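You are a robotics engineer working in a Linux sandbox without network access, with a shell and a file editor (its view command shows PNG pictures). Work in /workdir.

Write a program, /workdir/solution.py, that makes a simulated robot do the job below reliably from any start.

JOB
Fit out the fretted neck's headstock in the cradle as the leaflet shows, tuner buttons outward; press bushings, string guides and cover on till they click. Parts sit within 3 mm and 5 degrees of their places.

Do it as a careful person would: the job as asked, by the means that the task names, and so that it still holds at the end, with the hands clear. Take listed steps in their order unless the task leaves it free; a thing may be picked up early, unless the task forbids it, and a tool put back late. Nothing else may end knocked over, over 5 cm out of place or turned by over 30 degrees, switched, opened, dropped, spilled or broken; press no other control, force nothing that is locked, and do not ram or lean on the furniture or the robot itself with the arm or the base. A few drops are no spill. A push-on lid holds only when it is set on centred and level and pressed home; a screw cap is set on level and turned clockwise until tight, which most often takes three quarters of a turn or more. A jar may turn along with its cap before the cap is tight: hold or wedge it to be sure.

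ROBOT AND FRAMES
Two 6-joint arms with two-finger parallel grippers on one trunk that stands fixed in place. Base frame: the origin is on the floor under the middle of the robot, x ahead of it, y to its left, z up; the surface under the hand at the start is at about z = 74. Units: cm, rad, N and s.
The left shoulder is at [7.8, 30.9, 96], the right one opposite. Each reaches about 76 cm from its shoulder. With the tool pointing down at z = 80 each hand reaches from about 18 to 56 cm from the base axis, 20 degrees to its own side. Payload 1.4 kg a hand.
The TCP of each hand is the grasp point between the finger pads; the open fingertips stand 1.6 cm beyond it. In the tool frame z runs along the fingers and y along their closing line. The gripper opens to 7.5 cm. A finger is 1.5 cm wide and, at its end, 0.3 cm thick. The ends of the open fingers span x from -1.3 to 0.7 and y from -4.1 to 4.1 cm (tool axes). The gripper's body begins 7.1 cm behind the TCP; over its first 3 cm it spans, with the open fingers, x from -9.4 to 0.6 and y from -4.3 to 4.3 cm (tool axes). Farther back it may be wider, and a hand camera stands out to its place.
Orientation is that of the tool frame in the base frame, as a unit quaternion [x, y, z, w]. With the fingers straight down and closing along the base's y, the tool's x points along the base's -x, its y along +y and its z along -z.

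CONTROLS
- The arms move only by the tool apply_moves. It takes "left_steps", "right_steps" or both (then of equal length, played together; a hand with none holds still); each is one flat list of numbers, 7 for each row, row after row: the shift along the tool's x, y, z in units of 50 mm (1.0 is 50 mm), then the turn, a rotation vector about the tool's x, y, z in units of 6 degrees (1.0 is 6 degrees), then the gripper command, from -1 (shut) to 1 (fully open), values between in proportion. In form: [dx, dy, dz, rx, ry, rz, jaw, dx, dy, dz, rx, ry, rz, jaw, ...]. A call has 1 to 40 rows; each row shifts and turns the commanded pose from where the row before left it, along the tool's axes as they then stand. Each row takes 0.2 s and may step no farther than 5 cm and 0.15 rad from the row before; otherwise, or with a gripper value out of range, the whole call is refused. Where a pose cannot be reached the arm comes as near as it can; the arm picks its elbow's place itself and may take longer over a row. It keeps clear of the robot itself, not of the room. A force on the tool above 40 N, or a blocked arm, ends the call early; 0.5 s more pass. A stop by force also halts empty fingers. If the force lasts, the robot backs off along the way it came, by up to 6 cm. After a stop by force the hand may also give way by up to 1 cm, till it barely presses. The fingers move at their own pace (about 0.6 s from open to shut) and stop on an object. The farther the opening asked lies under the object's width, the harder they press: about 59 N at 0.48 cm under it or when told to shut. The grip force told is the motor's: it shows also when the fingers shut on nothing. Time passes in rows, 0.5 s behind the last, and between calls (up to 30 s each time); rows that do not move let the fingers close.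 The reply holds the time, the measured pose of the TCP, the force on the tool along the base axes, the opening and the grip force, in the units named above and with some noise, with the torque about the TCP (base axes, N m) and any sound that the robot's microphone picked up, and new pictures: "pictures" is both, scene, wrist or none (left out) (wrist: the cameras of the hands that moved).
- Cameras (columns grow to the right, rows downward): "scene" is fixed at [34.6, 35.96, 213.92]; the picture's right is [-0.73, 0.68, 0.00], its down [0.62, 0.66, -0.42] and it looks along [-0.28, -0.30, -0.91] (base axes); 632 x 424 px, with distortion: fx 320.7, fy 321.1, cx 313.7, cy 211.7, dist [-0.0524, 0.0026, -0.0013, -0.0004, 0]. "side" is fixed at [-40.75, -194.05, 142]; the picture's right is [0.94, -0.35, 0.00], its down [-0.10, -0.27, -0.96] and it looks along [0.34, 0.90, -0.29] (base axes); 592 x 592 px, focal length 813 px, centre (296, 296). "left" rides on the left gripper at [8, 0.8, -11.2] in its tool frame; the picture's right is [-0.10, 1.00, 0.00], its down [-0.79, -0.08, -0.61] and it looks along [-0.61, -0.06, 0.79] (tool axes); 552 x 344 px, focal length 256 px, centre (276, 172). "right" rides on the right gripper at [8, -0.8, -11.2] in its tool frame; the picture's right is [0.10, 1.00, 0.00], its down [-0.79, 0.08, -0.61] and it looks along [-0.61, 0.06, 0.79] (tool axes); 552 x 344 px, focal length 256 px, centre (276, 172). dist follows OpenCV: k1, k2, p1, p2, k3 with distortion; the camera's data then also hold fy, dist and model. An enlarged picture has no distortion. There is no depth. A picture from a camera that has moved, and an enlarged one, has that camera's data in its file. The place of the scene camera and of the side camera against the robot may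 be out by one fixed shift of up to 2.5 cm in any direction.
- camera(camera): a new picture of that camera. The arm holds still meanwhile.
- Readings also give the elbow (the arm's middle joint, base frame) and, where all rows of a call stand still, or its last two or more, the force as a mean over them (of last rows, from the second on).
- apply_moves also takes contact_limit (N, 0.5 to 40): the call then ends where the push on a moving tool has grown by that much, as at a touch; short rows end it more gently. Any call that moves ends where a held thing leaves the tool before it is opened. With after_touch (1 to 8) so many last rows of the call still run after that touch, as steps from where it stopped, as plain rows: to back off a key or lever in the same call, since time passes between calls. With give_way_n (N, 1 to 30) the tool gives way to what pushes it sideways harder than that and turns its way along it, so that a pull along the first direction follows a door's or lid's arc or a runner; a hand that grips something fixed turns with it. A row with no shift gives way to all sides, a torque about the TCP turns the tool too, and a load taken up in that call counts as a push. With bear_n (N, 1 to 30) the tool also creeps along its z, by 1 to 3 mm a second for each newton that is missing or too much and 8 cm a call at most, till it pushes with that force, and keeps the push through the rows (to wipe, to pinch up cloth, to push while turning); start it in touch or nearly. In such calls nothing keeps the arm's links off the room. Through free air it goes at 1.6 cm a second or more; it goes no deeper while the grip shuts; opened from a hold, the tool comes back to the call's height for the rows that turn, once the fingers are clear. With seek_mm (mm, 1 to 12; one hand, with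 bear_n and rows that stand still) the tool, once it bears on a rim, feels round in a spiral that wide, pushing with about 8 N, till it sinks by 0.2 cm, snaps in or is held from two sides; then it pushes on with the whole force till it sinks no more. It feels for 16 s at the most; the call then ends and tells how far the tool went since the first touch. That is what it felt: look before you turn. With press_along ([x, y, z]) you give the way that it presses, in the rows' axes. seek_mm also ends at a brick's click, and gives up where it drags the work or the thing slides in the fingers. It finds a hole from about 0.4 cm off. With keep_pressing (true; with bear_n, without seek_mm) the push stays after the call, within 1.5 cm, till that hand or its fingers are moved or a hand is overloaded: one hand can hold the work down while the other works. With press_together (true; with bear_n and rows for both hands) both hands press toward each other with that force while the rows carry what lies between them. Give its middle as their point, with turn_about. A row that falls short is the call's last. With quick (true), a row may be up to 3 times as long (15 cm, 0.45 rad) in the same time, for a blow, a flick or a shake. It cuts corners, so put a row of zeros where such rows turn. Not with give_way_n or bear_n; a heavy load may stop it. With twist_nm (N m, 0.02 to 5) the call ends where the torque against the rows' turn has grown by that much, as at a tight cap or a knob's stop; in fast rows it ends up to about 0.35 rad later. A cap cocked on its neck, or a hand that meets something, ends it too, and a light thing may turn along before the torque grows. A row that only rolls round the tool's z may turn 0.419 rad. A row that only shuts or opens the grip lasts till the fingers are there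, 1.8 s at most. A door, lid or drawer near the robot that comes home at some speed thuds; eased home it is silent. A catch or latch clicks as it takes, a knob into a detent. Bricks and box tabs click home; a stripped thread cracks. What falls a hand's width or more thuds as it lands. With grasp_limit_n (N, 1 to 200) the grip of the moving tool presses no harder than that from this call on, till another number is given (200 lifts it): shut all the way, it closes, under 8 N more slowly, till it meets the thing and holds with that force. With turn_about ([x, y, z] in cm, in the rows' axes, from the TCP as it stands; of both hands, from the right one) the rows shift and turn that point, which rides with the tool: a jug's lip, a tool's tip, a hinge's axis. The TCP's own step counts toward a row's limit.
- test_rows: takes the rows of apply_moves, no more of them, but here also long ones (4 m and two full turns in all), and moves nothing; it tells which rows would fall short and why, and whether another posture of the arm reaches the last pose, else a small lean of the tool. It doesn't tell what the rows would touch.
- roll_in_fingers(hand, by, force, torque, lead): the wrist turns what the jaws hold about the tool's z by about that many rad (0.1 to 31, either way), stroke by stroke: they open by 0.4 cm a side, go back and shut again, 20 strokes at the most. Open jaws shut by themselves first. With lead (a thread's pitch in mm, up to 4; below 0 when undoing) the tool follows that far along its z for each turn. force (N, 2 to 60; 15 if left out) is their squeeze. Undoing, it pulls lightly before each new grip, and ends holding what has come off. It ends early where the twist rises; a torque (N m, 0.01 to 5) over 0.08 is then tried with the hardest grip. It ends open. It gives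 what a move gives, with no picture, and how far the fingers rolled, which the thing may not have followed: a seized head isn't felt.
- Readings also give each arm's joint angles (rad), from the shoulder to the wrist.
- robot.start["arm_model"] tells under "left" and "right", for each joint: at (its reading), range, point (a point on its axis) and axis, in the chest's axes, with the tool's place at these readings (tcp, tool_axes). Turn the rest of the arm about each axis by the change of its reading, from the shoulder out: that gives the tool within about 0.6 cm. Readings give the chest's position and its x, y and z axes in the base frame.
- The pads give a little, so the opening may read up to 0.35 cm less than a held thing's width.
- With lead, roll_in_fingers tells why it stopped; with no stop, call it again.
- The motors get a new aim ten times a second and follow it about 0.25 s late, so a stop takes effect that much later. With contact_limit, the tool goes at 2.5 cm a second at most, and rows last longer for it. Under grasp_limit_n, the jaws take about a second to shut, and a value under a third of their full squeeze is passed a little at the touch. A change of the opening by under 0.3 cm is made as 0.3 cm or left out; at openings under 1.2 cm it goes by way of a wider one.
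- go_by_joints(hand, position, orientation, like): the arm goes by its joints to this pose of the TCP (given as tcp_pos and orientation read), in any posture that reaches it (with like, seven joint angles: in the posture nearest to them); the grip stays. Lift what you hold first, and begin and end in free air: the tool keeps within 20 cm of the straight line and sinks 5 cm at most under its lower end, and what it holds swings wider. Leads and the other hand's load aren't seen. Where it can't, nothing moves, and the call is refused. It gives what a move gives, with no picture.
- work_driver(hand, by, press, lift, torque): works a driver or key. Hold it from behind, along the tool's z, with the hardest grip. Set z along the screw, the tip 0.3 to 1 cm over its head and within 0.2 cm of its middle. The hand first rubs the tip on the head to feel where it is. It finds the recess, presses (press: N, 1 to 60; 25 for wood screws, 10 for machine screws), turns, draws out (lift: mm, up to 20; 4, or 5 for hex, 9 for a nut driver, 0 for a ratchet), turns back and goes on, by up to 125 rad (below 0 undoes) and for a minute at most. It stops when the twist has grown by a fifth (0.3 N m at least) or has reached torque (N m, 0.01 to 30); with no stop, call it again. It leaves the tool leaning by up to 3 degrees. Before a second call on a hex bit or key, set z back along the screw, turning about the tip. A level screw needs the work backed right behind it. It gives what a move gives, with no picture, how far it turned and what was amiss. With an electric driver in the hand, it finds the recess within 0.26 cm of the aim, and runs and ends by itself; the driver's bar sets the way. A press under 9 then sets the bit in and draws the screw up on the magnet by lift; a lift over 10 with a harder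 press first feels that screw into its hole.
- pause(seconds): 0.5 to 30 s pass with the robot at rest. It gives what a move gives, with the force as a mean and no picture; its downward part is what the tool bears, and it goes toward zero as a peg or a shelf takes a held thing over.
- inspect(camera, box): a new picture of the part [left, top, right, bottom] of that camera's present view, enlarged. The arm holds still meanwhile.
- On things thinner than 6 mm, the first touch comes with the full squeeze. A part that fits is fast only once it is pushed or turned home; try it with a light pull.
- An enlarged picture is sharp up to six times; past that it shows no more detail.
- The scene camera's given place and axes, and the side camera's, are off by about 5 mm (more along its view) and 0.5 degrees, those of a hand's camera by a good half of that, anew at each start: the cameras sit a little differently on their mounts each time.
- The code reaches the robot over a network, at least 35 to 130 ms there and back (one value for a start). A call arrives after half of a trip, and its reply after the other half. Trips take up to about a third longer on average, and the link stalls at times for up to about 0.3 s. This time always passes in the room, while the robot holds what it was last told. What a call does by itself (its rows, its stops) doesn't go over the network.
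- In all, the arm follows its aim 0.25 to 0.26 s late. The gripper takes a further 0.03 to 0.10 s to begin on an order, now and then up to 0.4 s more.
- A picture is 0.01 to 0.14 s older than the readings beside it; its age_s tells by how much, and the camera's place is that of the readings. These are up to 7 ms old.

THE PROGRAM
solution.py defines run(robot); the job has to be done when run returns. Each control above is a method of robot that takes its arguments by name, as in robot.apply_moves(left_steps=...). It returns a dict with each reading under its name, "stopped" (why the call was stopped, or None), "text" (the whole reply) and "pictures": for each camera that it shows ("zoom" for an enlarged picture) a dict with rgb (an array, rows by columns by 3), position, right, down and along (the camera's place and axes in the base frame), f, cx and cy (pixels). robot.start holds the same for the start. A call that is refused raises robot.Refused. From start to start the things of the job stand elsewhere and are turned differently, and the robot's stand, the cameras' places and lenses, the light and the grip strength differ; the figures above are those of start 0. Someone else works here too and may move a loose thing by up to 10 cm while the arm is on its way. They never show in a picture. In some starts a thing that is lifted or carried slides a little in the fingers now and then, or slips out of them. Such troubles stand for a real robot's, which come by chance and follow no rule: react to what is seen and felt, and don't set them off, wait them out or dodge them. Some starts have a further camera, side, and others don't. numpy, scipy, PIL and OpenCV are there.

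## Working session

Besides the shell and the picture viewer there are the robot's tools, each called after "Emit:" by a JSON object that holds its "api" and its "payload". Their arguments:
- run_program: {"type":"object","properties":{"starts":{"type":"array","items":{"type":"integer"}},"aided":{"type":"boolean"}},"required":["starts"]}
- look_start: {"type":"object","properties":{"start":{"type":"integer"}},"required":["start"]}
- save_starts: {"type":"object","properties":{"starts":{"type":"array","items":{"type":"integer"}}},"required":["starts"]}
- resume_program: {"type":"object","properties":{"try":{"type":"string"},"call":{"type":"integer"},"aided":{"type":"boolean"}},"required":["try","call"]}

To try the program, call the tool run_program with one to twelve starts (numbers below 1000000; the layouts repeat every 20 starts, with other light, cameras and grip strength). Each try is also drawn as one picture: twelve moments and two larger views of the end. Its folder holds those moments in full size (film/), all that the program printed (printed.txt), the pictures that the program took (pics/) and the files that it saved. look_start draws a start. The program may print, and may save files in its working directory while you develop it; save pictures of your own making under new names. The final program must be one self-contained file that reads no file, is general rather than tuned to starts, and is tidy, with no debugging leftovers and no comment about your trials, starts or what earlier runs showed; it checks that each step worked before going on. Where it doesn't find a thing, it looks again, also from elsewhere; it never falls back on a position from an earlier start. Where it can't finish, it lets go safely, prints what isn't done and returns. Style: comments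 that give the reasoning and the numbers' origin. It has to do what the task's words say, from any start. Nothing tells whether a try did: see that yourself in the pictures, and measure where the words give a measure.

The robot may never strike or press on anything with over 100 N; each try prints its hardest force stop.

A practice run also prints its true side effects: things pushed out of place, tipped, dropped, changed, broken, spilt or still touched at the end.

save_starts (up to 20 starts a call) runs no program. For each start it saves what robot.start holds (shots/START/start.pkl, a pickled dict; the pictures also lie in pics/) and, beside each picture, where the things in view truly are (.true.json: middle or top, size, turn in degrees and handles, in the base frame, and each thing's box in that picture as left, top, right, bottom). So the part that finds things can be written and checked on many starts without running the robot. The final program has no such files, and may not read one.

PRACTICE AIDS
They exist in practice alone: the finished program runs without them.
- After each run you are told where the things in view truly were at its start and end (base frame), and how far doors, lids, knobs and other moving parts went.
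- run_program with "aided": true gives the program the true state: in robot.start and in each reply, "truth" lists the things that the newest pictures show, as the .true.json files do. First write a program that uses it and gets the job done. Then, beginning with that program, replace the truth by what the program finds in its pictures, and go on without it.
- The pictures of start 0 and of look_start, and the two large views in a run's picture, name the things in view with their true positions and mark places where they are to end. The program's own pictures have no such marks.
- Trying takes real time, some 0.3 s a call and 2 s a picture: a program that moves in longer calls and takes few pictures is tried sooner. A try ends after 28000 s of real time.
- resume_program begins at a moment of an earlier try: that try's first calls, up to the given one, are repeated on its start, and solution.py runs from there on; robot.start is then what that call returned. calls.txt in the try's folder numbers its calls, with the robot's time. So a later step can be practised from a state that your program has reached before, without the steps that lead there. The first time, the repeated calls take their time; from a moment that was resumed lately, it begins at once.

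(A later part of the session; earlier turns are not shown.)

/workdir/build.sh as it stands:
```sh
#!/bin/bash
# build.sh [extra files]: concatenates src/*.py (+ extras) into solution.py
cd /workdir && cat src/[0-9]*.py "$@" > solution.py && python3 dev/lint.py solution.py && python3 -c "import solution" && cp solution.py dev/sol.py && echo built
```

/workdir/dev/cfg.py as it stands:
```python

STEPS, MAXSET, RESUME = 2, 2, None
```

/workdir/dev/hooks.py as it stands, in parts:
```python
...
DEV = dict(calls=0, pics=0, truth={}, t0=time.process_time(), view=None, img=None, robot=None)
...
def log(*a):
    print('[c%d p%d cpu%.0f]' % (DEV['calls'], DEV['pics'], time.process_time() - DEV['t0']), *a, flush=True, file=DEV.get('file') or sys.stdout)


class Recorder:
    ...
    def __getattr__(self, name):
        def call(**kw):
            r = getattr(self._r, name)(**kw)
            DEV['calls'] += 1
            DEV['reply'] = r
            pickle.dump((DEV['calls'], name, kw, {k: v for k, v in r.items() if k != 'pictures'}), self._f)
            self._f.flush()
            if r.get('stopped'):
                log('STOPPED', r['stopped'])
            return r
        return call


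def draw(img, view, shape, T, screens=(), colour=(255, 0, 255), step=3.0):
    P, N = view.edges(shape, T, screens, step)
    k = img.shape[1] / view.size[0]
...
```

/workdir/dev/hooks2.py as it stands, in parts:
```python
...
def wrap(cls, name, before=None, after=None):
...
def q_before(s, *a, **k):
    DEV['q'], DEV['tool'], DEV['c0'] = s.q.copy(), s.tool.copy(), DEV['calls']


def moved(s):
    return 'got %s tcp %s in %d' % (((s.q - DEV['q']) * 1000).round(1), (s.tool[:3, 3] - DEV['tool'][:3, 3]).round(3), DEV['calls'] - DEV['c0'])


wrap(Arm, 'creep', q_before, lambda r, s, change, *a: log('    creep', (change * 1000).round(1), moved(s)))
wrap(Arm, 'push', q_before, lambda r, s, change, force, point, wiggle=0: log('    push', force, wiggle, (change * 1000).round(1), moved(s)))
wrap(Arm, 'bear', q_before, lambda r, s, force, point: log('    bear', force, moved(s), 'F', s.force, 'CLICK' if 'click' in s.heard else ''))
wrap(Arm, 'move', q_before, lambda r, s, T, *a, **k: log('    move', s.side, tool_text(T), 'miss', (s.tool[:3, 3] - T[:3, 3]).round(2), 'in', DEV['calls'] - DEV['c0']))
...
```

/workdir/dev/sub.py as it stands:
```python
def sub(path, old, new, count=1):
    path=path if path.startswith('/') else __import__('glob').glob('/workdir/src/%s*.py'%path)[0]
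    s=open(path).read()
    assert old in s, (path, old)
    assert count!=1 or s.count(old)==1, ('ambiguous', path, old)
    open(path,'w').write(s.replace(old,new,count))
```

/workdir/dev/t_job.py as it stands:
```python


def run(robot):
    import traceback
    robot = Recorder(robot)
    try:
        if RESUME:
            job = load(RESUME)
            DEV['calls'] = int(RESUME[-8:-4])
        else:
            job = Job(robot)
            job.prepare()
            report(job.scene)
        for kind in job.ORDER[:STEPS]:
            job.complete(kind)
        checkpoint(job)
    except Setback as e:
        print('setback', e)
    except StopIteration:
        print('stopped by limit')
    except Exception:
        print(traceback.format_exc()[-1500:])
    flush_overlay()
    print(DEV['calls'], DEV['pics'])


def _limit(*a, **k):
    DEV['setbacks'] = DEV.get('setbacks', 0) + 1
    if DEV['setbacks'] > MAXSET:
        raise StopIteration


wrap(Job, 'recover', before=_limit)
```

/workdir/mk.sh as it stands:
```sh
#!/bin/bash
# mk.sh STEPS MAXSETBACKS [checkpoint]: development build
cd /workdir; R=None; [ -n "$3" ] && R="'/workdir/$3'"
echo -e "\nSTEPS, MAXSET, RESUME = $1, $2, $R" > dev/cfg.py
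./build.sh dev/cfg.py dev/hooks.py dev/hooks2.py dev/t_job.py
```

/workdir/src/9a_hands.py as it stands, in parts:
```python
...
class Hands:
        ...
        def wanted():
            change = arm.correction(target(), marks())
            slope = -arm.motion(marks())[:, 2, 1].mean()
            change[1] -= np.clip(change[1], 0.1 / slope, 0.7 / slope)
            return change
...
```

```bash
cd /workdir/dev && rm -f ../.gitignore && python3 - <<'E'
from sub import sub
sub('/workdir/dev/hooks2.py', "wrap(Arm, 'creep', q_before, lambda r, s, change, *a: log('    creep', (change * 1000).round(1), moved(s)))",
 "def creep_before(s, wanted, *a):\n    q_before(s)\n    DEV['want'] = wanted()\n\n\nwrap(Arm, 'creep', creep_before, lambda r, s, wanted, *a: r and log('    creep', (DEV['want'] * 1000).round(1), moved(s), 'left', (wanted() * 1000).round(1)))")
sub('/workdir/dev/hooks2.py', "'F', s.force, 'CLICK' if 'click' in s.heard else ''))", "'F', s.reply[s.side + '_contact_force'], 'CLICK' if 'click' in s.heard else ''))")
sub('/workdir/dev/hooks.py', """            if r.get('stopped'):
                log('STOPPED', r['stopped'])
""", """            if r.get('stopped'):
                log('STOPPED', r['stopped'])
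            if name != 'test_rows':
                odd = [l for l in r['text'].split('\\n') if not l.startswith(('left_', 'right_', 'chest', 'time_s')) and 'joints allow' not in l and 'of its own' not in l and l.strip()]
                if odd:
                    log('TEXT', ' / '.join(odd)[:300])
""")
E
cd /workdir && mkdir -p bak && cp -r src bak/src_1030 && ./mk.sh 6 8 && time python3 dev/mock.py 3 > /tmp/m3.txt 2>&1; grep -v "^\[c[0-9]* p[0-9]* cpu[0-9]*\]   " /tmp/m3.txt | cut -c1-180 | tail -50
```

```text
built
[c328 p128 cpu8] PRESS bushing
[c348 p136 cpu8] CHECK bushing done
[c348 p136 cpu9] PLAN bushing [43.5 -5.9 74.8] right cost 0.4 hold 0 yaw 30 pitch 20 open 2.5 seat [0.  2.4 0.6]
[c359 p140 cpu9] INSERT bushing [0.  2.4 0.6]
[c385 p152 cpu9] CHECK bushing not yet
[c385 p152 cpu9] PRESS bushing
[c405 p160 cpu9] CHECK bushing done
[c405 p160 cpu10] PLAN bushing [58.5 23.5 74.8] left cost 0.7 hold 0 yaw 0 pitch 25 open 2.5 seat [3.8 2.4 0.6]
[c416 p164 cpu10] INSERT bushing [3.8 2.4 0.6]
[c442 p176 cpu10] CHECK bushing not yet
[c442 p176 cpu10] PRESS bushing
[c464 p184 cpu10] CHECK bushing done
[c464 p184 cpu11] PLAN bushing [50.6 11.7 76.2] left cost 1.3 hold 0 yaw 345 pitch 30 open 2.5 seat [ 3.8 -2.4  0.6]
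[c477 p188 cpu11] INSERT bushing [ 3.8 -2.4  0.6]
[c504 p200 cpu11] CHECK bushing not yet
[c504 p200 cpu11] PRESS bushing
[c530 p208 cpu11] CHECK bushing done
[c530 p208 cpu11] PLAN bushing [31.  23.1 74.8] right cost 1.4 hold 0 yaw 60 pitch 35 open 2.5 seat [ 0.  -2.4  0.6]
[c543 p212 cpu12] INSERT bushing [ 0.  -2.4  0.6]
[c568 p224 cpu12] CHECK bushing not yet
[c568 p224 cpu12] PRESS bushing
[c588 p232 cpu13] CHECK bushing done
[c588 p232 cpu13] PLAN bushing [29.6 26.5 74.8] right cost 2.0 hold 0 yaw 60 pitch 35 open 2.5 seat [-3.8 -2.4  0.6]
[c603 p236 cpu13] INSERT bushing [-3.8 -2.4  0.6]
[c628 p248 cpu14] CHECK bushing not yet
[c628 p248 cpu14] PRESS bushing
[c648 p256 cpu14] CHECK bushing done
[c648 p256 cpu14] PLAN string guide [50.8 24.9 74.6] left cost 7.6 hold 0 yaw -33 pitch 15 open 2.2 STOPOVER [34.1 -1.4 74.2]
[c669 p261 cpu15] PLAN string guide [33.2 -0.7 74.6] right cost 2.9 hold 0 yaw -220 pitch -35 open 2.2 seat [-1.9 -1.2  0.6]
[c684 p265 cpu15] INSERT string guide [-1.9 -1.2  0.6]
[c711 p277 cpu16] CHECK string guide not yet
[c711 p277 cpu16] PRESS string guide
[c733 p285 cpu16] CHECK string guide done
[c733 p285 cpu16] PLAN string guide [42.9  5.1 74.6] left cost 9.0 hold 0 yaw 65 pitch -15 open 2.2 STOPOVER [32.1 13.9 74.2]
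[c752 p290 cpu16] PLAN string guide [33.2 14.3 74.6] left cost 4.0 hold 0 yaw 20 pitch -30 open 2.2 seat [-1.9  1.2  0.6]
[c763 p294 cpu17] INSERT string guide [-1.9  1.2  0.6]
[c787 p306 cpu17] CHECK string guide not yet
[c787 p306 cpu17] PRESS string guide
[c810 p314 cpu17] CHECK string guide done
[c810 p314 cpu17] PLAN cover [60.4 12.2 76.1] left cost 8.0 hold 1 yaw -45 pitch 35 open 4.4 STOPOVER [33.2 -8.2 74. ]
[c833 p319 cpu18] PLAN cover [33.2 -8.2 74.8] right cost 2.1 hold 0 yaw 40 pitch -15 open 2.9 seat [-5.3  0.   0.7]
[c847 p323 cpu18] INSERT cover [-5.3  0.   0.7]
[c874 p335 cpu19] CHECK cover not yet
[c874 p335 cpu19] PRESS cover
[c901 p343 cpu19] CHECK cover done
[c901 p343 cpu19] PLAN nut [55.  14.4 75.9] left cost 8.3 hold 0 yaw 96 pitch -10 open 1.6 STOPOVER [33.2  6.8 74. ]
[c924 p348 cpu20] PLAN nut [33.2  6.8 74.6] right cost 2.0 hold 0 yaw 90 pitch 15 open 1.6 seat [-9.3  0.   1.9]
[c939 p352 cpu20] INSERT nut [-9.3  0.   1.9]
[c965 p364 cpu20] CHECK nut done
[c965 p364 cpu20] END 3 robot time 1115
real	0m20.589s
user	0m20.495s
sys	0m0.296s
```

```bash
cd /workdir && ./mk.sh 6 5
```

```text
built
```

Emit:
{"api": "run_program", "payload": {"starts": [3,5,0,7,1,15], "aided": true}}

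```text
start 3: the program ran to its end; ended at 672 s after 518 calls; force stops 0; side effects: hs neck is still touched; picture: runs/019_start3/film.png
truly, at the start (base frame, cm): fretted neck middle [37.0, -34.5, 75.3], turned -90.0 degrees; machine head middle [38.5, 17.7, 75.9], turned 66.0 degrees; machine head middle [42.4, 25.8, 75.9], turned -34.0 degrees; machine head middle [40.6, 0.2, 75.9], turned 92.0 degrees; machine head middle [38.9, 11.4, 75.9], turned 117.0 degrees; machine head middle [28.7, 3.7, 75.9], turned 173.0 degrees; machine head middle [34.8, 6.7, 75.9], turned 86.0 degrees; slotted bone nut middle [55.0, 14.4, 76.0], turned 6.0 degrees; tuner bushing middle [58.5, 23.5, 74.6], turned -115.0 degrees; tuner bushing middle [29.6, 26.5, 74.6], turned 173.0 degrees; tuner bushing middle [34.1, 0.7, 74.6], turned 164.0 degrees; tuner bushing middle [43.5, -5.9, 74.6], turned 27.0 degrees; tuner bushing middle [31.0, 23.1, 74.6], turned 84.0 degrees; tuner bushing middle [50.6, 11.7, 76.0], turned -117.0 degrees; string guide middle [50.8, 24.9, 74.6], turned 147.0 degrees; string guide middle [42.9, 5.1, 74.6], turned 65.0 degrees
truly, at the end (base frame, cm): fretted neck middle [38.0, -34.3, 79.4], turned -90.0 degrees; machine head middle [56.3, -3.3, 77.9], turned -90.0 degrees; machine head middle [56.4, 0.7, 77.9], turned -90.0 degrees; machine head middle [49.1, -7.1, 77.9], turned 89.0 degrees; machine head middle [49.2, 0.5, 77.9], turned 90.0 degrees; machine head middle [56.5, -7.1, 77.9], turned -90.0 degrees; machine head middle [49.2, -3.2, 77.9], turned 90.0 degrees; slotted bone nut middle [55.0, 14.4, 76.0], turned 6.0 degrees; tuner bushing middle [58.5, 23.5, 74.6], turned -115.0 degrees; tuner bushing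 middle [34.1, 0.7, 74.6], turned 164.0 degrees; tuner bushing middle [43.5, -5.9, 74.6], turned 27.0 degrees; tuner bushing middle [50.6, 11.7, 76.0], turned -117.0 degrees; string guide middle [50.8, 24.9, 74.6], turned 147.0 degrees; string guide middle [42.9, 5.1, 74.6], turned 65.0 degrees; truss rod cover middle [60.4, 12.2, 76.0], turned -135.0 degrees; neck cradle middle [52.8, -28.0, 76.2], turned -90.0 degrees
Trying again: no clear way for the right arm
setback no room on the bench
518 170

start 5: the program ran to its end; ended at 989 s after 827 calls; force stops 0; side effects: hs bush1 is still touched; picture: runs/019_start5/film.png
truly, at the start (base frame, cm): fretted neck middle [25.8, -31.1, 75.3], turned -89.0 degrees; machine head middle [29.2, 25.6, 75.9], turned 142.0 degrees; machine head middle [20.7, 22.3, 75.9], turned 112.0 degrees; machine head middle [22.0, 30.7, 75.9], turned -176.0 degrees; machine head middle [23.8, 13.4, 75.9], turned -47.0 degrees; machine head middle [36.6, 29.4, 75.9], turned 90.0 degrees; machine head middle [48.1, 32.2, 75.9], turned -149.0 degrees; slotted bone nut middle [47.0, 25.2, 76.0], turned 86.0 degrees; tuner bushing middle [33.4, -5.0, 74.6], turned -178.0 degrees; tuner bushing middle [29.4, 7.6, 74.6], turned -77.0 degrees; tuner bushing middle [43.3, 33.5, 74.6], turned 149.0 degrees; tuner bushing middle [34.6, 20.9, 74.6], turned 32.0 degrees; tuner bushing middle [33.0, 8.8, 74.6], turned -154.0 degrees; tuner bushing middle [25.0, 6.9, 74.6], turned 77.0 degrees; string guide middle [45.0, 14.3, 74.6], turned 160.0 degrees; string guide middle [29.3, 16.7, 74.6], turned 36.0 degrees
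truly, at the end (base frame, cm): fretted neck middle [42.8, -22.6, 78.4], turned -90.0 degrees; machine head middle [39.1, 5.6, 77.9], turned 89.0 degrees; machine head middle [46.4, 1.7, 77.9], turned -90.0 degrees; machine head middle [46.4, -2.1, 77.9], turned -90.0 degrees; machine head middle [46.4, 5.5, 77.9], turned -90.0 degrees; machine head middle [39.2, 1.7, 77.9], turned 90.0 degrees; machine head middle [39.2, -2.1, 77.9], turned 90.0 degrees; slotted bone nut middle [47.0, 25.2, 76.0], turned 86.0 degrees; tuner bushing middle [33.4, -5.0, 74.6], turned -178.0 degrees; tuner bushing middle [40.3, 5.5, 78.3], turned -91.0 degrees; tuner bushing middle [34.6, 20.9, 74.6], turned 32.0 degrees; tuner bushing middle [33.0, 8.8, 74.6], turned -154.0 degrees; tuner bushing middle [25.0, 6.9, 74.6], turned 77.0 degrees; string guide middle [45.0, 14.3, 74.6], turned 160.0 degrees; string guide middle [29.3, 16.7, 74.6], turned 36.0 degrees; truss rod cover middle [29.7, 3.6, 74.6], turned 0.0 degrees
Trying again: the left arm stopped in row 4 (left hand): the arm was blocked (hand on something outside); the commanded pose is now the measured one
Trying again: the left arm stopped in row 4 (left hand): the arm was blocked (hand on something outside); the commanded pose is now the measured one
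Trying again: the left arm stopped in row 4 (left hand): the arm was blocked (hand on something outside); the commanded pose is now the measured one
Trying again: the left arm stopped in row 4 (left hand): the arm was blocked (hand on something outside); the commanded pose is now the measured one
Trying again: the left arm stopped in row 4 (left hand): the arm was blocked (hand on something outside); the commanded pose is now the measured one
Trying again: the left arm stopped in row 4 (left hand): the arm was blocked (hand on something outside); the commanded pose is now the measured one
stopped by limit
827 261

start 0: the program ran to its end; ended at 458 s after 392 calls; force stops 0; side effects: none; picture: runs/019_start0/film.png
truly, at the start (base frame, cm): fretted neck middle [33.9, -36.1, 75.3], turned -88.0 degrees; machine head middle [33.2, 12.6, 75.9], turned 84.0 degrees; machine head middle [23.9, -0.7, 75.9], turned -11.0 degrees; machine head middle [28.1, 2.1, 75.9], turned 6.0 degrees; machine head middle [28.9, 7.5, 75.9], turned 118.0 degrees; machine head middle [38.9, 12.7, 75.9], turned 175.0 degrees; machine head middle [37.0, 7.5, 75.9], turned -92.0 degrees; slotted bone nut middle [27.6, 16.6, 74.6], turned -170.0 degrees; tuner bushing middle [53.2, 13.9, 76.0], turned 82.0 degrees; tuner bushing middle [33.0, 18.6, 74.6], turned -13.0 degrees; tuner bushing middle [30.5, 26.6, 74.6], turned 153.0 degrees; tuner bushing middle [47.9, 18.3, 76.0], turned -47.0 degrees; tuner bushing middle [35.8, -0.4, 74.6], turned -67.0 degrees; tuner bushing middle [38.4, 23.0, 74.6], turned 98.0 degrees; string guide middle [24.0, -15.7, 74.6], turned 45.0 degrees; string guide middle [50.2, 10.1, 74.5], turned -145.0 degrees
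truly, at the end (base frame, cm): fretted neck middle [33.9, -36.1, 75.3], turned -88.0 degrees; machine head middle [44.1, 0.6, 77.9], turned 89.0 degrees; machine head middle [28.5, 3.3, 75.9], turned -27.0 degrees; machine head middle [44.2, -3.2, 77.9], turned 89.0 degrees; machine head middle [44.1, -7.1, 77.9], turned 90.0 degrees; machine head middle [38.9, 12.7, 75.9], turned 175.0 degrees; machine head middle [51.4, -7.0, 77.9], turned -90.0 degrees; tuner bushing middle [53.2, 13.9, 76.0], turned 82.0 degrees; tuner bushing middle [33.0, 18.6, 74.6], turned -13.0 degrees; tuner bushing middle [47.9, 18.3, 76.0], turned -47.0 degrees; tuner bushing middle [35.8, -0.4, 74.6], turned -67.0 degrees; tuner bushing middle [38.4, 23.0, 74.6], turned 98.0 degrees; string guide middle [24.0, -15.7, 74.6], turned 45.0 degrees; string guide middle [50.2, 10.1, 74.5], turned -145.0 degrees; truss rod cover middle [55.3, 25.2, 74.6], turned 61.0 degrees; bushing block middle [49.2, 16.0, 75.1], turned -90.0 degrees
Trying again: the machine head is not where it was
setback the right arm fell short
392 131

start 7: the program ran to its end; ended at 1042 s after 833 calls; force stops 0; side effects: hs bush5 is still touched; picture: runs/019_start7/film.png
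truly, at the start (base frame, cm): fretted neck middle [27.8, -42.4, 75.3], turned -94.0 degrees; machine head middle [26.7, 11.5, 75.9], turned 160.0 degrees; machine head middle [29.7, 4.4, 75.9], turned 80.0 degrees; machine head middle [25.9, 18.3, 75.9], turned -86.0 degrees; machine head middle [21.7, 3.6, 75.9], turned 89.0 degrees; machine head middle [46.3, 21.2, 75.9], turned -85.0 degrees; machine head middle [32.5, 9.4, 75.9], turned 87.0 degrees; slotted bone nut middle [49.4, 7.2, 76.0], turned -124.0 degrees; tuner bushing middle [25.1, -5.1, 74.6], turned -4.0 degrees; tuner bushing middle [33.3, 14.0, 74.6], turned -77.0 degrees; tuner bushing middle [30.7, -6.8, 74.6], turned -177.0 degrees; tuner bushing middle [35.2, 23.7, 74.6], turned 71.0 degrees; tuner bushing middle [20.2, 19.4, 74.6], turned -166.0 degrees; tuner bushing middle [29.8, -2.5, 74.6], turned 172.0 degrees; string guide middle [40.5, 21.9, 74.6], turned 17.0 degrees; string guide middle [45.6, 3.8, 74.6], turned 162.0 degrees
truly, at the end (base frame, cm): fretted neck middle [42.7, -32.5, 78.4], turned -90.0 degrees; machine head middle [39.2, -12.0, 77.9], turned 90.0 degrees; machine head middle [39.2, -4.4, 77.9], turned 90.0 degrees; machine head middle [46.4, -8.2, 77.9], turned -90.0 degrees; machine head middle [46.3, -12.1, 77.9], turned -91.0 degrees; machine head middle [46.4, -4.4, 77.9], turned -90.0 degrees; machine head middle [39.2, -8.2, 77.9], turned 90.0 degrees; slotted bone nut middle [49.4, 7.2, 76.0], turned -124.0 degrees; tuner bushing middle [25.1, -5.1, 74.6], turned -4.0 degrees; tuner bushing middle [33.3, 14.0, 74.6], turned -77.0 degrees; tuner bushing middle [30.7, -6.8, 74.6], turned -177.0 degrees; tuner bushing middle [35.2, 23.7, 74.6], turned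 71.0 degrees; tuner bushing middle [20.2, 19.4, 74.6], turned -166.0 degrees; tuner bushing middle [40.3, -4.4, 78.3], turned 171.0 degrees; string guide middle [40.5, 21.9, 74.6], turned 17.0 degrees; string guide middle [45.6, 3.8, 74.6], turned 162.0 degrees
Trying again: the right arm stopped in row 4 (right hand): the arm was blocked (hand on something outside); the commanded pose is now the measured one
Trying again: the right arm stopped in row 4 (right hand): the arm was blocked (hand on something outside); the commanded pose is now the measured one
Trying again: the right arm stopped in row 4 (right hand): the arm was blocked (hand on something outside); the commanded pose is now the measured one
Trying again: the right arm stopped in row 4 (right hand): the arm was blocked (hand on something outside); the commanded pose is now the measured one
Trying again: the right arm stopped in row 4 (right hand): the arm was blocked (hand on something outside); the commanded pose is now the measured one
Trying again: the right arm stopped in row 4 (right hand): the arm was blocked (hand on something outside); the commanded pose is now the measured one
stopped by limit
833 251

start 1: the program ran to its end; ended at 641 s after 503 calls; force stops 0; side effects: none; picture: runs/019_start1/film.png
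truly, at the start (base frame, cm): fretted neck middle [44.5, -25.0, 75.3], turned -89.0 degrees; machine head middle [39.0, 12.1, 75.9], turned -12.0 degrees; machine head middle [56.6, 35.7, 75.9], turned 48.0 degrees; machine head middle [36.0, -2.6, 75.9], turned -26.0 degrees; machine head middle [65.0, 35.6, 75.9], turned 130.0 degrees; machine head middle [43.5, 24.7, 75.9], turned 116.0 degrees; machine head middle [45.7, 31.4, 75.9], turned 167.0 degrees; slotted bone nut middle [61.3, 23.8, 76.0], turned -144.0 degrees; tuner bushing middle [37.4, 27.5, 74.6], turned -29.0 degrees; tuner bushing middle [40.8, 17.4, 74.6], turned -146.0 degrees; tuner bushing middle [46.4, 37.1, 74.6], turned -39.0 degrees; tuner bushing middle [57.6, 22.4, 76.0], turned -169.0 degrees; tuner bushing middle [34.9, 15.4, 74.6], turned -48.0 degrees; tuner bushing middle [44.5, 16.8, 74.6], turned -145.0 degrees; string guide middle [38.4, 21.2, 74.6], turned 159.0 degrees; string guide middle [35.8, 3.8, 74.6], turned -150.0 degrees
truly, at the end (base frame, cm): fretted neck middle [44.5, -25.0, 75.3], turned -89.0 degrees; machine head middle [61.3, 10.6, 77.9], turned -90.0 degrees; machine head middle [54.2, 3.0, 77.9], turned 90.0 degrees; machine head middle [61.4, 6.7, 77.9], turned -90.0 degrees; machine head middle [61.3, 3.0, 77.9], turned -91.0 degrees; machine head middle [54.1, 10.6, 77.9], turned 90.0 degrees; machine head middle [54.2, 6.9, 77.9], turned 90.0 degrees; slotted bone nut middle [61.3, 23.8, 76.0], turned -144.0 degrees; tuner bushing middle [37.4, 27.5, 74.6], turned -29.0 degrees; tuner bushing middle [40.8, 17.4, 74.6], turned -146.0 degrees; tuner bushing middle [46.4, 37.1, 74.6], turned -39.0 degrees; tuner bushing middle [57.6, 22.4, 76.0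], turned -169.0 degrees; tuner bushing middle [34.9, 15.4, 74.6], turned -48.0 degrees; tuner bushing middle [44.5, 16.8, 74.6], turned -145.0 degrees; string guide middle [38.4, 21.2, 74.6], turned 159.0 degrees; string guide middle [35.8, 3.8, 74.6], turned -150.0 degrees
Trying again: the left arm fell short
Trying again: no grasp for a neck
Trying again: no grasp for a neck
Trying again: no grasp for a neck
Trying again: no grasp for a neck
Trying again: no grasp for a neck
stopped by limit
503 163

start 15: the program ran to its end; ended at 1005 s after 854 calls; force stops 0; side effects: hs bush1 is still touched; picture: runs/019_start15/film.png
truly, at the start (base frame, cm): fretted neck middle [32.0, -24.5, 75.3], turned -90.0 degrees; machine head middle [26.3, 26.5, 75.9], turned 20.0 degrees; machine head middle [41.9, 38.2, 75.9], turned 100.0 degrees; machine head middle [30.0, 13.4, 75.9], turned -8.0 degrees; machine head middle [36.7, 28.6, 75.9], turned 77.0 degrees; machine head middle [25.7, 33.3, 75.9], turned 77.0 degrees; machine head middle [35.2, 11.3, 75.9], turned -89.0 degrees; slotted bone nut middle [35.6, 18.2, 74.6], turned 60.0 degrees; tuner bushing middle [42.5, 25.5, 76.0], turned 147.0 degrees; tuner bushing middle [25.9, 12.4, 74.6], turned -180.0 degrees; tuner bushing middle [38.4, 4.2, 74.6], turned -116.0 degrees; tuner bushing middle [38.3, -5.0, 74.6], turned 35.0 degrees; tuner bushing middle [43.4, 21.4, 76.0], turned 2.0 degrees; tuner bushing middle [55.2, 35.4, 74.6], turned 70.0 degrees; truss rod cover middle [52.1, 21.2, 76.0], turned -23.0 degrees; bushing block middle [49.2, 26.0, 75.1], turned -90.0 degrees
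truly, at the end (base frame, cm): fretted neck middle [47.8, -17.6, 78.4], turned -90.0 degrees; machine head middle [51.4, 3.0, 77.9], turned -90.0 degrees; machine head middle [44.2, 6.8, 77.9], turned 89.0 degrees; machine head middle [44.2, 3.0, 77.9], turned 88.0 degrees; machine head middle [44.2, 10.6, 77.9], turned 89.0 degrees; machine head middle [51.4, 6.7, 77.9], turned -90.0 degrees; machine head middle [51.4, 10.5, 77.9], turned -91.0 degrees; slotted bone nut middle [35.6, 18.2, 74.6], turned 60.0 degrees; tuner bushing middle [42.5, 25.5, 76.0], turned 147.0 degrees; tuner bushing middle [45.4, 6.7, 78.3], turned -165.0 degrees; tuner bushing middle [38.4, 4.2, 74.6], turned -116.0 degrees; tuner bushing middle [38.3, -5.0, 74.6], turned 35.0 degrees; tuner bushing middle [45.4, 10.5, 78.4], turned -16.0 degrees; tuner bushing middle [55.2, 35.4, 74.6], turned 70.0 degrees; string guide middle [25.3, -2.2, 74.6], turned -92.0 degrees; string guide middle [30.9, 35.3, 74.6], turned -26.0 degrees
Trying again: the bushing is not where it was
Trying again: the bushing is not in its seat
Trying again: the left arm stopped in row 4 (left hand): the arm was blocked (hand on something outside); the commanded pose is now the measured one
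Trying again: the left arm stopped in row 4 (left hand): the arm was blocked (hand on something outside); the commanded pose is now the measured one
Trying again: the left arm stopped in row 4 (left hand): the arm was blocked (hand on something outside); the commanded pose is now the measured one
Trying again: the left arm stopped in row 4 (left hand): the arm was blocked (hand on something outside); the commanded pose is now the measured one
stopped by limit
854 266
```

```bash
cd /workdir && awk '/PLAN neck/{f=1} f' runs/019_start5/log.txt | sed 's/ sd \[[^]]*\]//; s/TRUTH.*//' | cut -c1-190 | head -120
```

```text
[c472 p170 cpu33] PLAN neck [ 25.1 -33.2  75.4] right cost 1.1 hold 0 yaw -270 pitch -25 open 5.8 seat [0. 0. 3.]
[c473 p170 cpu33]   grip right 5.75 -> 5.70
[c480 p172 cpu34]   confirm [ 25.1  -33.17  75.42] in tool [-2.13 -0.48  5.1 ] 
[c481 p172 cpu34]     move right [ 25.1  -33.04  78.47] lean25 miss [-0.09  0.08 -0.  ] in 1
[c483 p174 cpu34]   confirm [ 25.1  -33.17  75.42] in tool [-1.   -0.3   2.81] 
[c484 p174 cpu34]     move right [ 25.1  -33.04  76.24] lean25 miss [-0.    0.14  0.03] in 1
[c486 p176 cpu34]   confirm [ 25.07 -33.18  75.42] in tool [-0.07 -0.16  0.86] 
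[c494 p176 cpu34]     creep [ 0.   6.6  0.  -8.1 14.8 -3.1] got [ 1.7 11.3 -1.7 -6.7 14.5 -2.2] tcp [ 0.14  -0.13  -0.046] in 8 left [ 0.  -1.2  0.   1.3  2.7 -0. ]
[c496 p178 cpu34]   confirm [ 25.06 -33.19  75.42] in tool [-0.13 -0.1   0.73] 
[c498 p178 cpu34]     creep [ 0.  -2.5  0.  -0.2  7.1 -0.8] got [-0.8 -2.4  0.2  0.6  3.6 -2.3] tcp [ 0.064 -0.041  0.076] in 2 left [ 0.  -0.4  0.  -0.6  2.7 -0.4]
[c500 p180 cpu34]   confirm [ 25.07 -33.19  75.42] in tool [-0.13 -0.09  0.79] 
[c501 p180 cpu34]   grip right 0.00 -> 4.75
[c502 p180 cpu34]     move right [ 25.06 -33.    77.71] lean26 miss [ 0.41  0.19 -0.14] in 1
[c503 p181 cpu34]   held [-0.05 -0.    0.48] tilt 0.8
[c503 p181 cpu34] INSERT neck [0. 0. 3.]
[c508 p181 cpu35]     move right [ 42.15 -24.69  83.2 ] lean26 miss [-0.14  0.15 -0.1 ] in 1
[c508 p181 cpu35]   watch from [16.6 11.7 99.4] worker eye [ 43.2 -27.3  97. ] [ 42.01 -24.53  83.1 ] lean25
[c509 p181 cpu35] TEXT taken
[c510 p183 cpu35]   observe 2 xy [-0.202  0.005] h 2.879 tilt 2.1 turn 0.1 
[c513 p183 cpu35]     move right [ 42.15 -24.7   82.35] lean23 miss [-0.07  0.08 -0.1 ] in 3
[c514 p183 cpu35] TEXT taken
[c515 p185 cpu35]   observe 2 xy [-0.131  0.061] h 2.973 tilt 0.1 turn 0.2 
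[c523 p185 cpu35]     creep [ 0.   0.   0.  -6.9  1.9  4. ] got [ 5.3  0.2 -0.8 -2.7  1.  13.1] tcp [-0.006  0.203 -0.003] in 8 left [ 0.   0.   0.  -1.6  6.6 -2.2]
[c524 p185 cpu35] TEXT taken
[c525 p187 cpu35]   observe 2 xy [0.106 0.136] h 3.044 tilt 0.5 turn 0.3 
[c527 p187 cpu35]     push 2.0 0 [ 0.  15.2  0.  -0.   0.  -0. ] got [ 0.9 16.2 -1.7  1.  -0.6  1.4] tcp [-0.176 -0.036 -0.511] in 2
[c528 p187 cpu35] TEXT taken
[c529 p189 cpu35]   observe 2 xy [-0.074  0.053] h 2.398 tilt 0.4 turn 0.3 
[c531 p189 cpu35]     push 4.0 0.0 [ -3.9  18.1  12.2 -40.2  -1.1 -10.5] got [ -4.5  15.8   6.6 -38.6  -5.  -13.6] tcp [ 0.374  0.043 -0.906] in 2
[c532 p189 cpu35] TEXT taken
[c533 p191 cpu36]   observe 2 xy [0.1   0.216] h 1.717 tilt 0.3 turn 0.2 
[c535 p191 cpu36]     push 4.0 0.0 [ -2.9  14.9  12.9 -21.8   1.2   0.5] got [ -0.1   9.2  15.1 -29.3   1.5  -0.5] tcp [-0.025 -0.057 -0.694] in 2
[c536 p191 cpu36] TEXT taken
[c537 p193 cpu36]   observe 2 xy [0.089 0.145] h 1.137 tilt 0.7 turn 0.2 
[c540 p193 cpu36]     push 4.0 0.0 [-1.  20.5  0.6 -8.5  1.9  2.2] got [ -1.3  13.5   0.  -10.2   0.1   1. ] tcp [ 0.007 -0.059 -0.507] in 3
[c541 p193 cpu36] TEXT taken
[c542 p195 cpu36]   observe 2 xy [0.127 0.081] h 0.579 tilt 0.5 turn 0.1 
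[c547 p195 cpu36]     push 4.0 0.0 [ 0.3 14.2  3.2 -8.1  0.8  2.7] got [2.9 1.1 1.  0.4 3.5 1.3] tcp [-0.048  0.027 -0.019] in 5
[c548 p195 cpu36] TEXT taken
[c549 p197 cpu36]   observe 2 xy [0.073 0.056] h 0.602 tilt 0.6 turn 0.2 
[c554 p197 cpu36]     push 4.0 0.008 [ 0.8 17.2 -2.2 -3.3  1.2  4.3] got [  2.7  11.5 -12.6   9.4  16.2  10.8] tcp [ 0.114 -0.071  0.012] in 5
[c555 p197 cpu36] TEXT taken
[c556 p199 cpu37]   observe 2 xy [ 0.259 -0.005] h 0.519 tilt 0.7 turn 0.0 
[c562 p199 cpu37]     push 4.0 0.016 [ 1.3 15.   0.9 -3.4 -3.7  0.1] got [11.7 16.2 -1.6  5.  23.1  8.4] tcp [-0.204  0.021 -0.266] in 6
[c563 p199 cpu37] TEXT taken
[c564 p201 cpu37]   observe 2 xy [-0.106 -0.104] h 0.041 tilt 0.6 turn 0.3 
[c564 p201 cpu37]   let go
[c565 p201 cpu37]   grip right 5.63 -> 5.64
[c566 p201 cpu37]     move right [ 42.15 -25.02  82.99] lean27 miss [-0.25 -0.11 -0.26] in 1
[c567 p201 cpu37] TEXT taken
[c568 p203 cpu37]   observe 2 xy [-0.116 -0.086] h 0.039 tilt 0.6 turn 0.3 
[c568 p203 cpu37] CHECK neck done
[c568 p203 cpu37] CHECKPOINT 568 time None
[c568 p203 cpu38] PLAN bushing [29.3  7.5 74.8] left cost 0.0 hold 0 yaw 315 pitch 0 open 2.5 seat [3.8 2.4 0.6]
[c569 p203 cpu38]   grip left 2.50 -> 2.47
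[c572 p204 cpu39]   confirm [29.34  7.47 74.82] in tool [ 0.38 -0.39  5.05] 
[c573 p204 cpu39]     move left [29.42  7.4  77.23] lean0 miss [-0.12 -0.01  0.05] in 1
[c574 p205 cpu39]   confirm [29.33  7.48 74.81] in tool [0.08 0.19 2.48] 
[c575 p205 cpu39]     move left [29.41  7.4  76.11] lean0 miss [-0.05 -0.01 -0.02] in 1
[c576 p206 cpu39]   confirm [29.33  7.48 74.81] in tool [0.15 0.01 1.3 ] 
[c577 p206 cpu39]   grip left 0.00 -> 1.33
[c578 p206 cpu40]     move left [29.39  7.41 77.61] lean0 miss [-0.03  0.03 -0.18] in 1
[c579 p207 cpu40]   held [ 0.16 -0.02  1.2 ] tilt 1.4
[c579 p207 cpu40] INSERT bushing [3.8 2.4 0.6]
[c584 p207 cpu40]   watch from [ 26.7 -21.5  86.4] worker eye [36.8 12.6 94.2] [40.13  4.94 83.24] lean2
[c586 p209 cpu40]   observe 2 xy [-0.145 -0.172] h 3.488 tilt 0.9 turn 0.0 
[c587 p209 cpu40]     move left [40.22  5.09 82.16] lean1 miss [-0.01 -0.12 -0.02] in 1
[c589 p211 cpu40]   observe 1 xy [-0.023 -0.048] h 2.389 tilt 0.7 turn 0.0 
[c597 p211 cpu40]     creep [ 0.   0.   0.  -4.3  2.6 -0.9] got [ 1.5 -0.7  0.8 -6.4  3.5 -0.2] tcp [ 0.102 -0.102  0.003] in 8 left [ 0.   0.   0.   1.3  3.3 -0.7]
[c599 p213 cpu41]   observe 2 xy [ 0.168 -0.139] h 2.401 tilt 1.7 turn 0.0 
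[c600 p213 cpu41]     creep [0.  0.  0.  3.  0.3 0.1] got [-0.6 -0.2  0.3  1.7 -0.3  0.3] tcp [-0.032  0.034  0.008] in 1 left [0.  0.  0.  1.1 0.  0. ]
[c602 p215 cpu41]   observe 2 xy [ 0.131 -0.114] h 2.397 tilt 1.6 turn 0.0 
[c606 p215 cpu41]     push 2.0 0 [ 0.  14.9  0.  -0.   0.  -0. ] got [ 0.1 10.6  0.5  0.1  0.2 -0.6] tcp [-0.117  0.077 -0.428] in 4
[c608 p217 cpu41]   observe 1 xy [-0.002 -0.002] h 1.964 tilt 0.4 turn 0.0 
[c613 p217 cpu41]     push 2.0 0.008 [ 0.   4.1  0.  -0.   0.  -0. ] got [ 0.7  6.4 -0.3 -4.9  1.9  0.2] tcp [ 0.026 -0.036 -0.266] in 5
[c615 p219 cpu41]   observe 1 xy [ 0.039 -0.014] h 1.663 tilt 0.8 turn 0.0 
[c617 p219 cpu41]     push 4.0 0.0 [ -2.3  -3.6  42.  -51.3  -6.5   0.1] got [ -6.2  -1.7  35.2 -44.9  -7.4   0.5] tcp [ 0.061  0.116 -0.809] in 2
[c619 p221 cpu42]   observe 2 xy [ 0.061 -0.017] h 0.842 tilt 0.7 turn 0.0 
[c619 p221 cpu42]   let go
[c620 p221 cpu42]   grip left 2.23 -> 2.22
[c621 p221 cpu42]     move left [40.31  5.11 82.86] lean1 miss [-0.12  0.07 -0.43] in 1
[c623 p223 cpu42]   observe 2 xy [0.041 0.006] h 0.139 tilt 0.8 turn 0.0 
[c623 p223 cpu42] CHECK bushing not yet
[c623 p223 cpu42] CHECKPOINT 623 time None
[c623 p223 cpu42] PRESS bushing
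[c624 p223 cpu42]   grip left 0.83 -> 0.86
[c626 p223 cpu42]   watch from [ 26.8 -21.5  86.6] worker eye [32.7  8.9 92.7] [40.73  5.08 82.25] lean5
[c628 p225 cpu42]   observe 2 xy [0.038 0.011] h 0.137 tilt 0.9 turn 0.0 
[c630 p225 cpu42]     move left [40.63  5.05 81.76] lean5 miss [ 0.05 -0.05  0.03] in 2
[c632 p227 cpu42]   observe 1 xy [0.033 0.014] h 0.136 tilt 1.1 turn 0.0 
[c633 p227 cpu42]     creep [ 0.   0.   0.  -3.4 -1.4  0.6] got [ 0.3 -0.6  0.8 -4.9 -0.3  1.3] tcp [ 0.078 -0.088  0.004] in 1 left [ 0.   0.   0.   1.2  0.2 -0.1]
[c635 p229 cpu43]   observe 1 xy [0.029 0.017] h 0.135 tilt 1.3 turn 0.0 
[c637 p229 cpu43]     push 1.0 0 [ 0.  14.1  0.  -0.  -0.   0. ] got [ 1.1 13.9  0.9 -0.3 -0.4 -0.4] tcp [-0.217  0.076 -0.58 ] in 2
[c642 p229 cpu43]     push 2.0 0 [  0.2  12.2  12.6 -24.8   0.    0.2] got [ -0.2   7.1   7.1 -15.6  -0.4  -0.1] tcp [ 0.036 -0.023 -0.476] in 5
[c643 p229 cpu43]     bear 8 got [-0.4  3.5  0.7 -1.9  3.4 -0.3] tcp [ 0.007  0.036 -0.12 ] in 1 F [-1.1, -0.2, 9.8] 
[c644 p229 cpu43]     bear 14 got [ 0.9  1.5  1.9 -1.1  3.2  0.5] tcp [-0.037  0.032 -0.1  ] in 1 F [-2.7, 2.1, 16.9] 
[c645 p229 cpu43] TEXT heard: snap
[c645 p229 cpu43]     bear 20 got [ 1.3  3.3  0.6 -2.4  1.1 -0.4] tcp [-0.031 -0.028 -0.153] in 1 F [-1.3, -0.2, 23.5] 
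[c646 p229 cpu43]     bear 26 got [ 1.9  1.5  7.8 -1.7  1.6 -0.1] tcp [-0.225  0.09  -0.226] in 1 F [2.2, -2.1, 29.7] 
[c647 p229 cpu43] STOPPED stopped in row 4 (left hand): the arm was blocked (hand on something outside); the commanded pose is now the measured one
[c647 p229 cpu43] TEXT stops so far: 1 / stopped in row 4 (left hand): the arm was blocked (hand on something outside); the commanded pose is now the measured one
[c647 p229 cpu43] SETBACK the left arm stopped in row 4 (left hand): the arm was blocked (hand on something outside); the commanded pose is now the measured one
[c647 p229 cpu43] RECOVER None
[c648 p229 cpu43] TEXT stops so far: 1
[c649 p229 cpu43] TEXT stops so far: 1
[c649 p229 cpu43]     move left [40.56  4.95 83.09] lean5 miss [-0.55  0.41 -1.3 ] in 1
[c650 p229 cpu43] TEXT stops so far: 1
[c650 p229 cpu43] CHECKPOINT 650 time 792.2
[c650 p229 cpu43] PRESS bushing
[c651 p229 cpu43] TEXT stops so far: 1
[c651 p229 cpu43]   grip left 0.83 -> 0.86
[c653 p229 cpu43] TEXT stops so far: 1
[c654 p229 cpu43] TEXT stops so far: 1
[c655 p229 cpu43] TEXT stops so far: 1
[c655 p229 cpu43]     move left [40.65  5.13 82.61] lean5 miss [-0.    0.14 -0.08] in 2
[c655 p229 cpu43]   watch from [ 26.7 -21.5  86.5] worker eye [32.   7.5 93. ] [40.65  5.28 82.54] lean5
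[c657 p231 cpu43]   observe 0 xy [0.03  0.017] h 0.135 tilt 1.3 turn 0.0 
[c658 p231 cpu43] TEXT stops so far: 1
[c659 p231 cpu43] TEXT stops so far: 1
[c660 p231 cpu43] TEXT stops so far: 1
```

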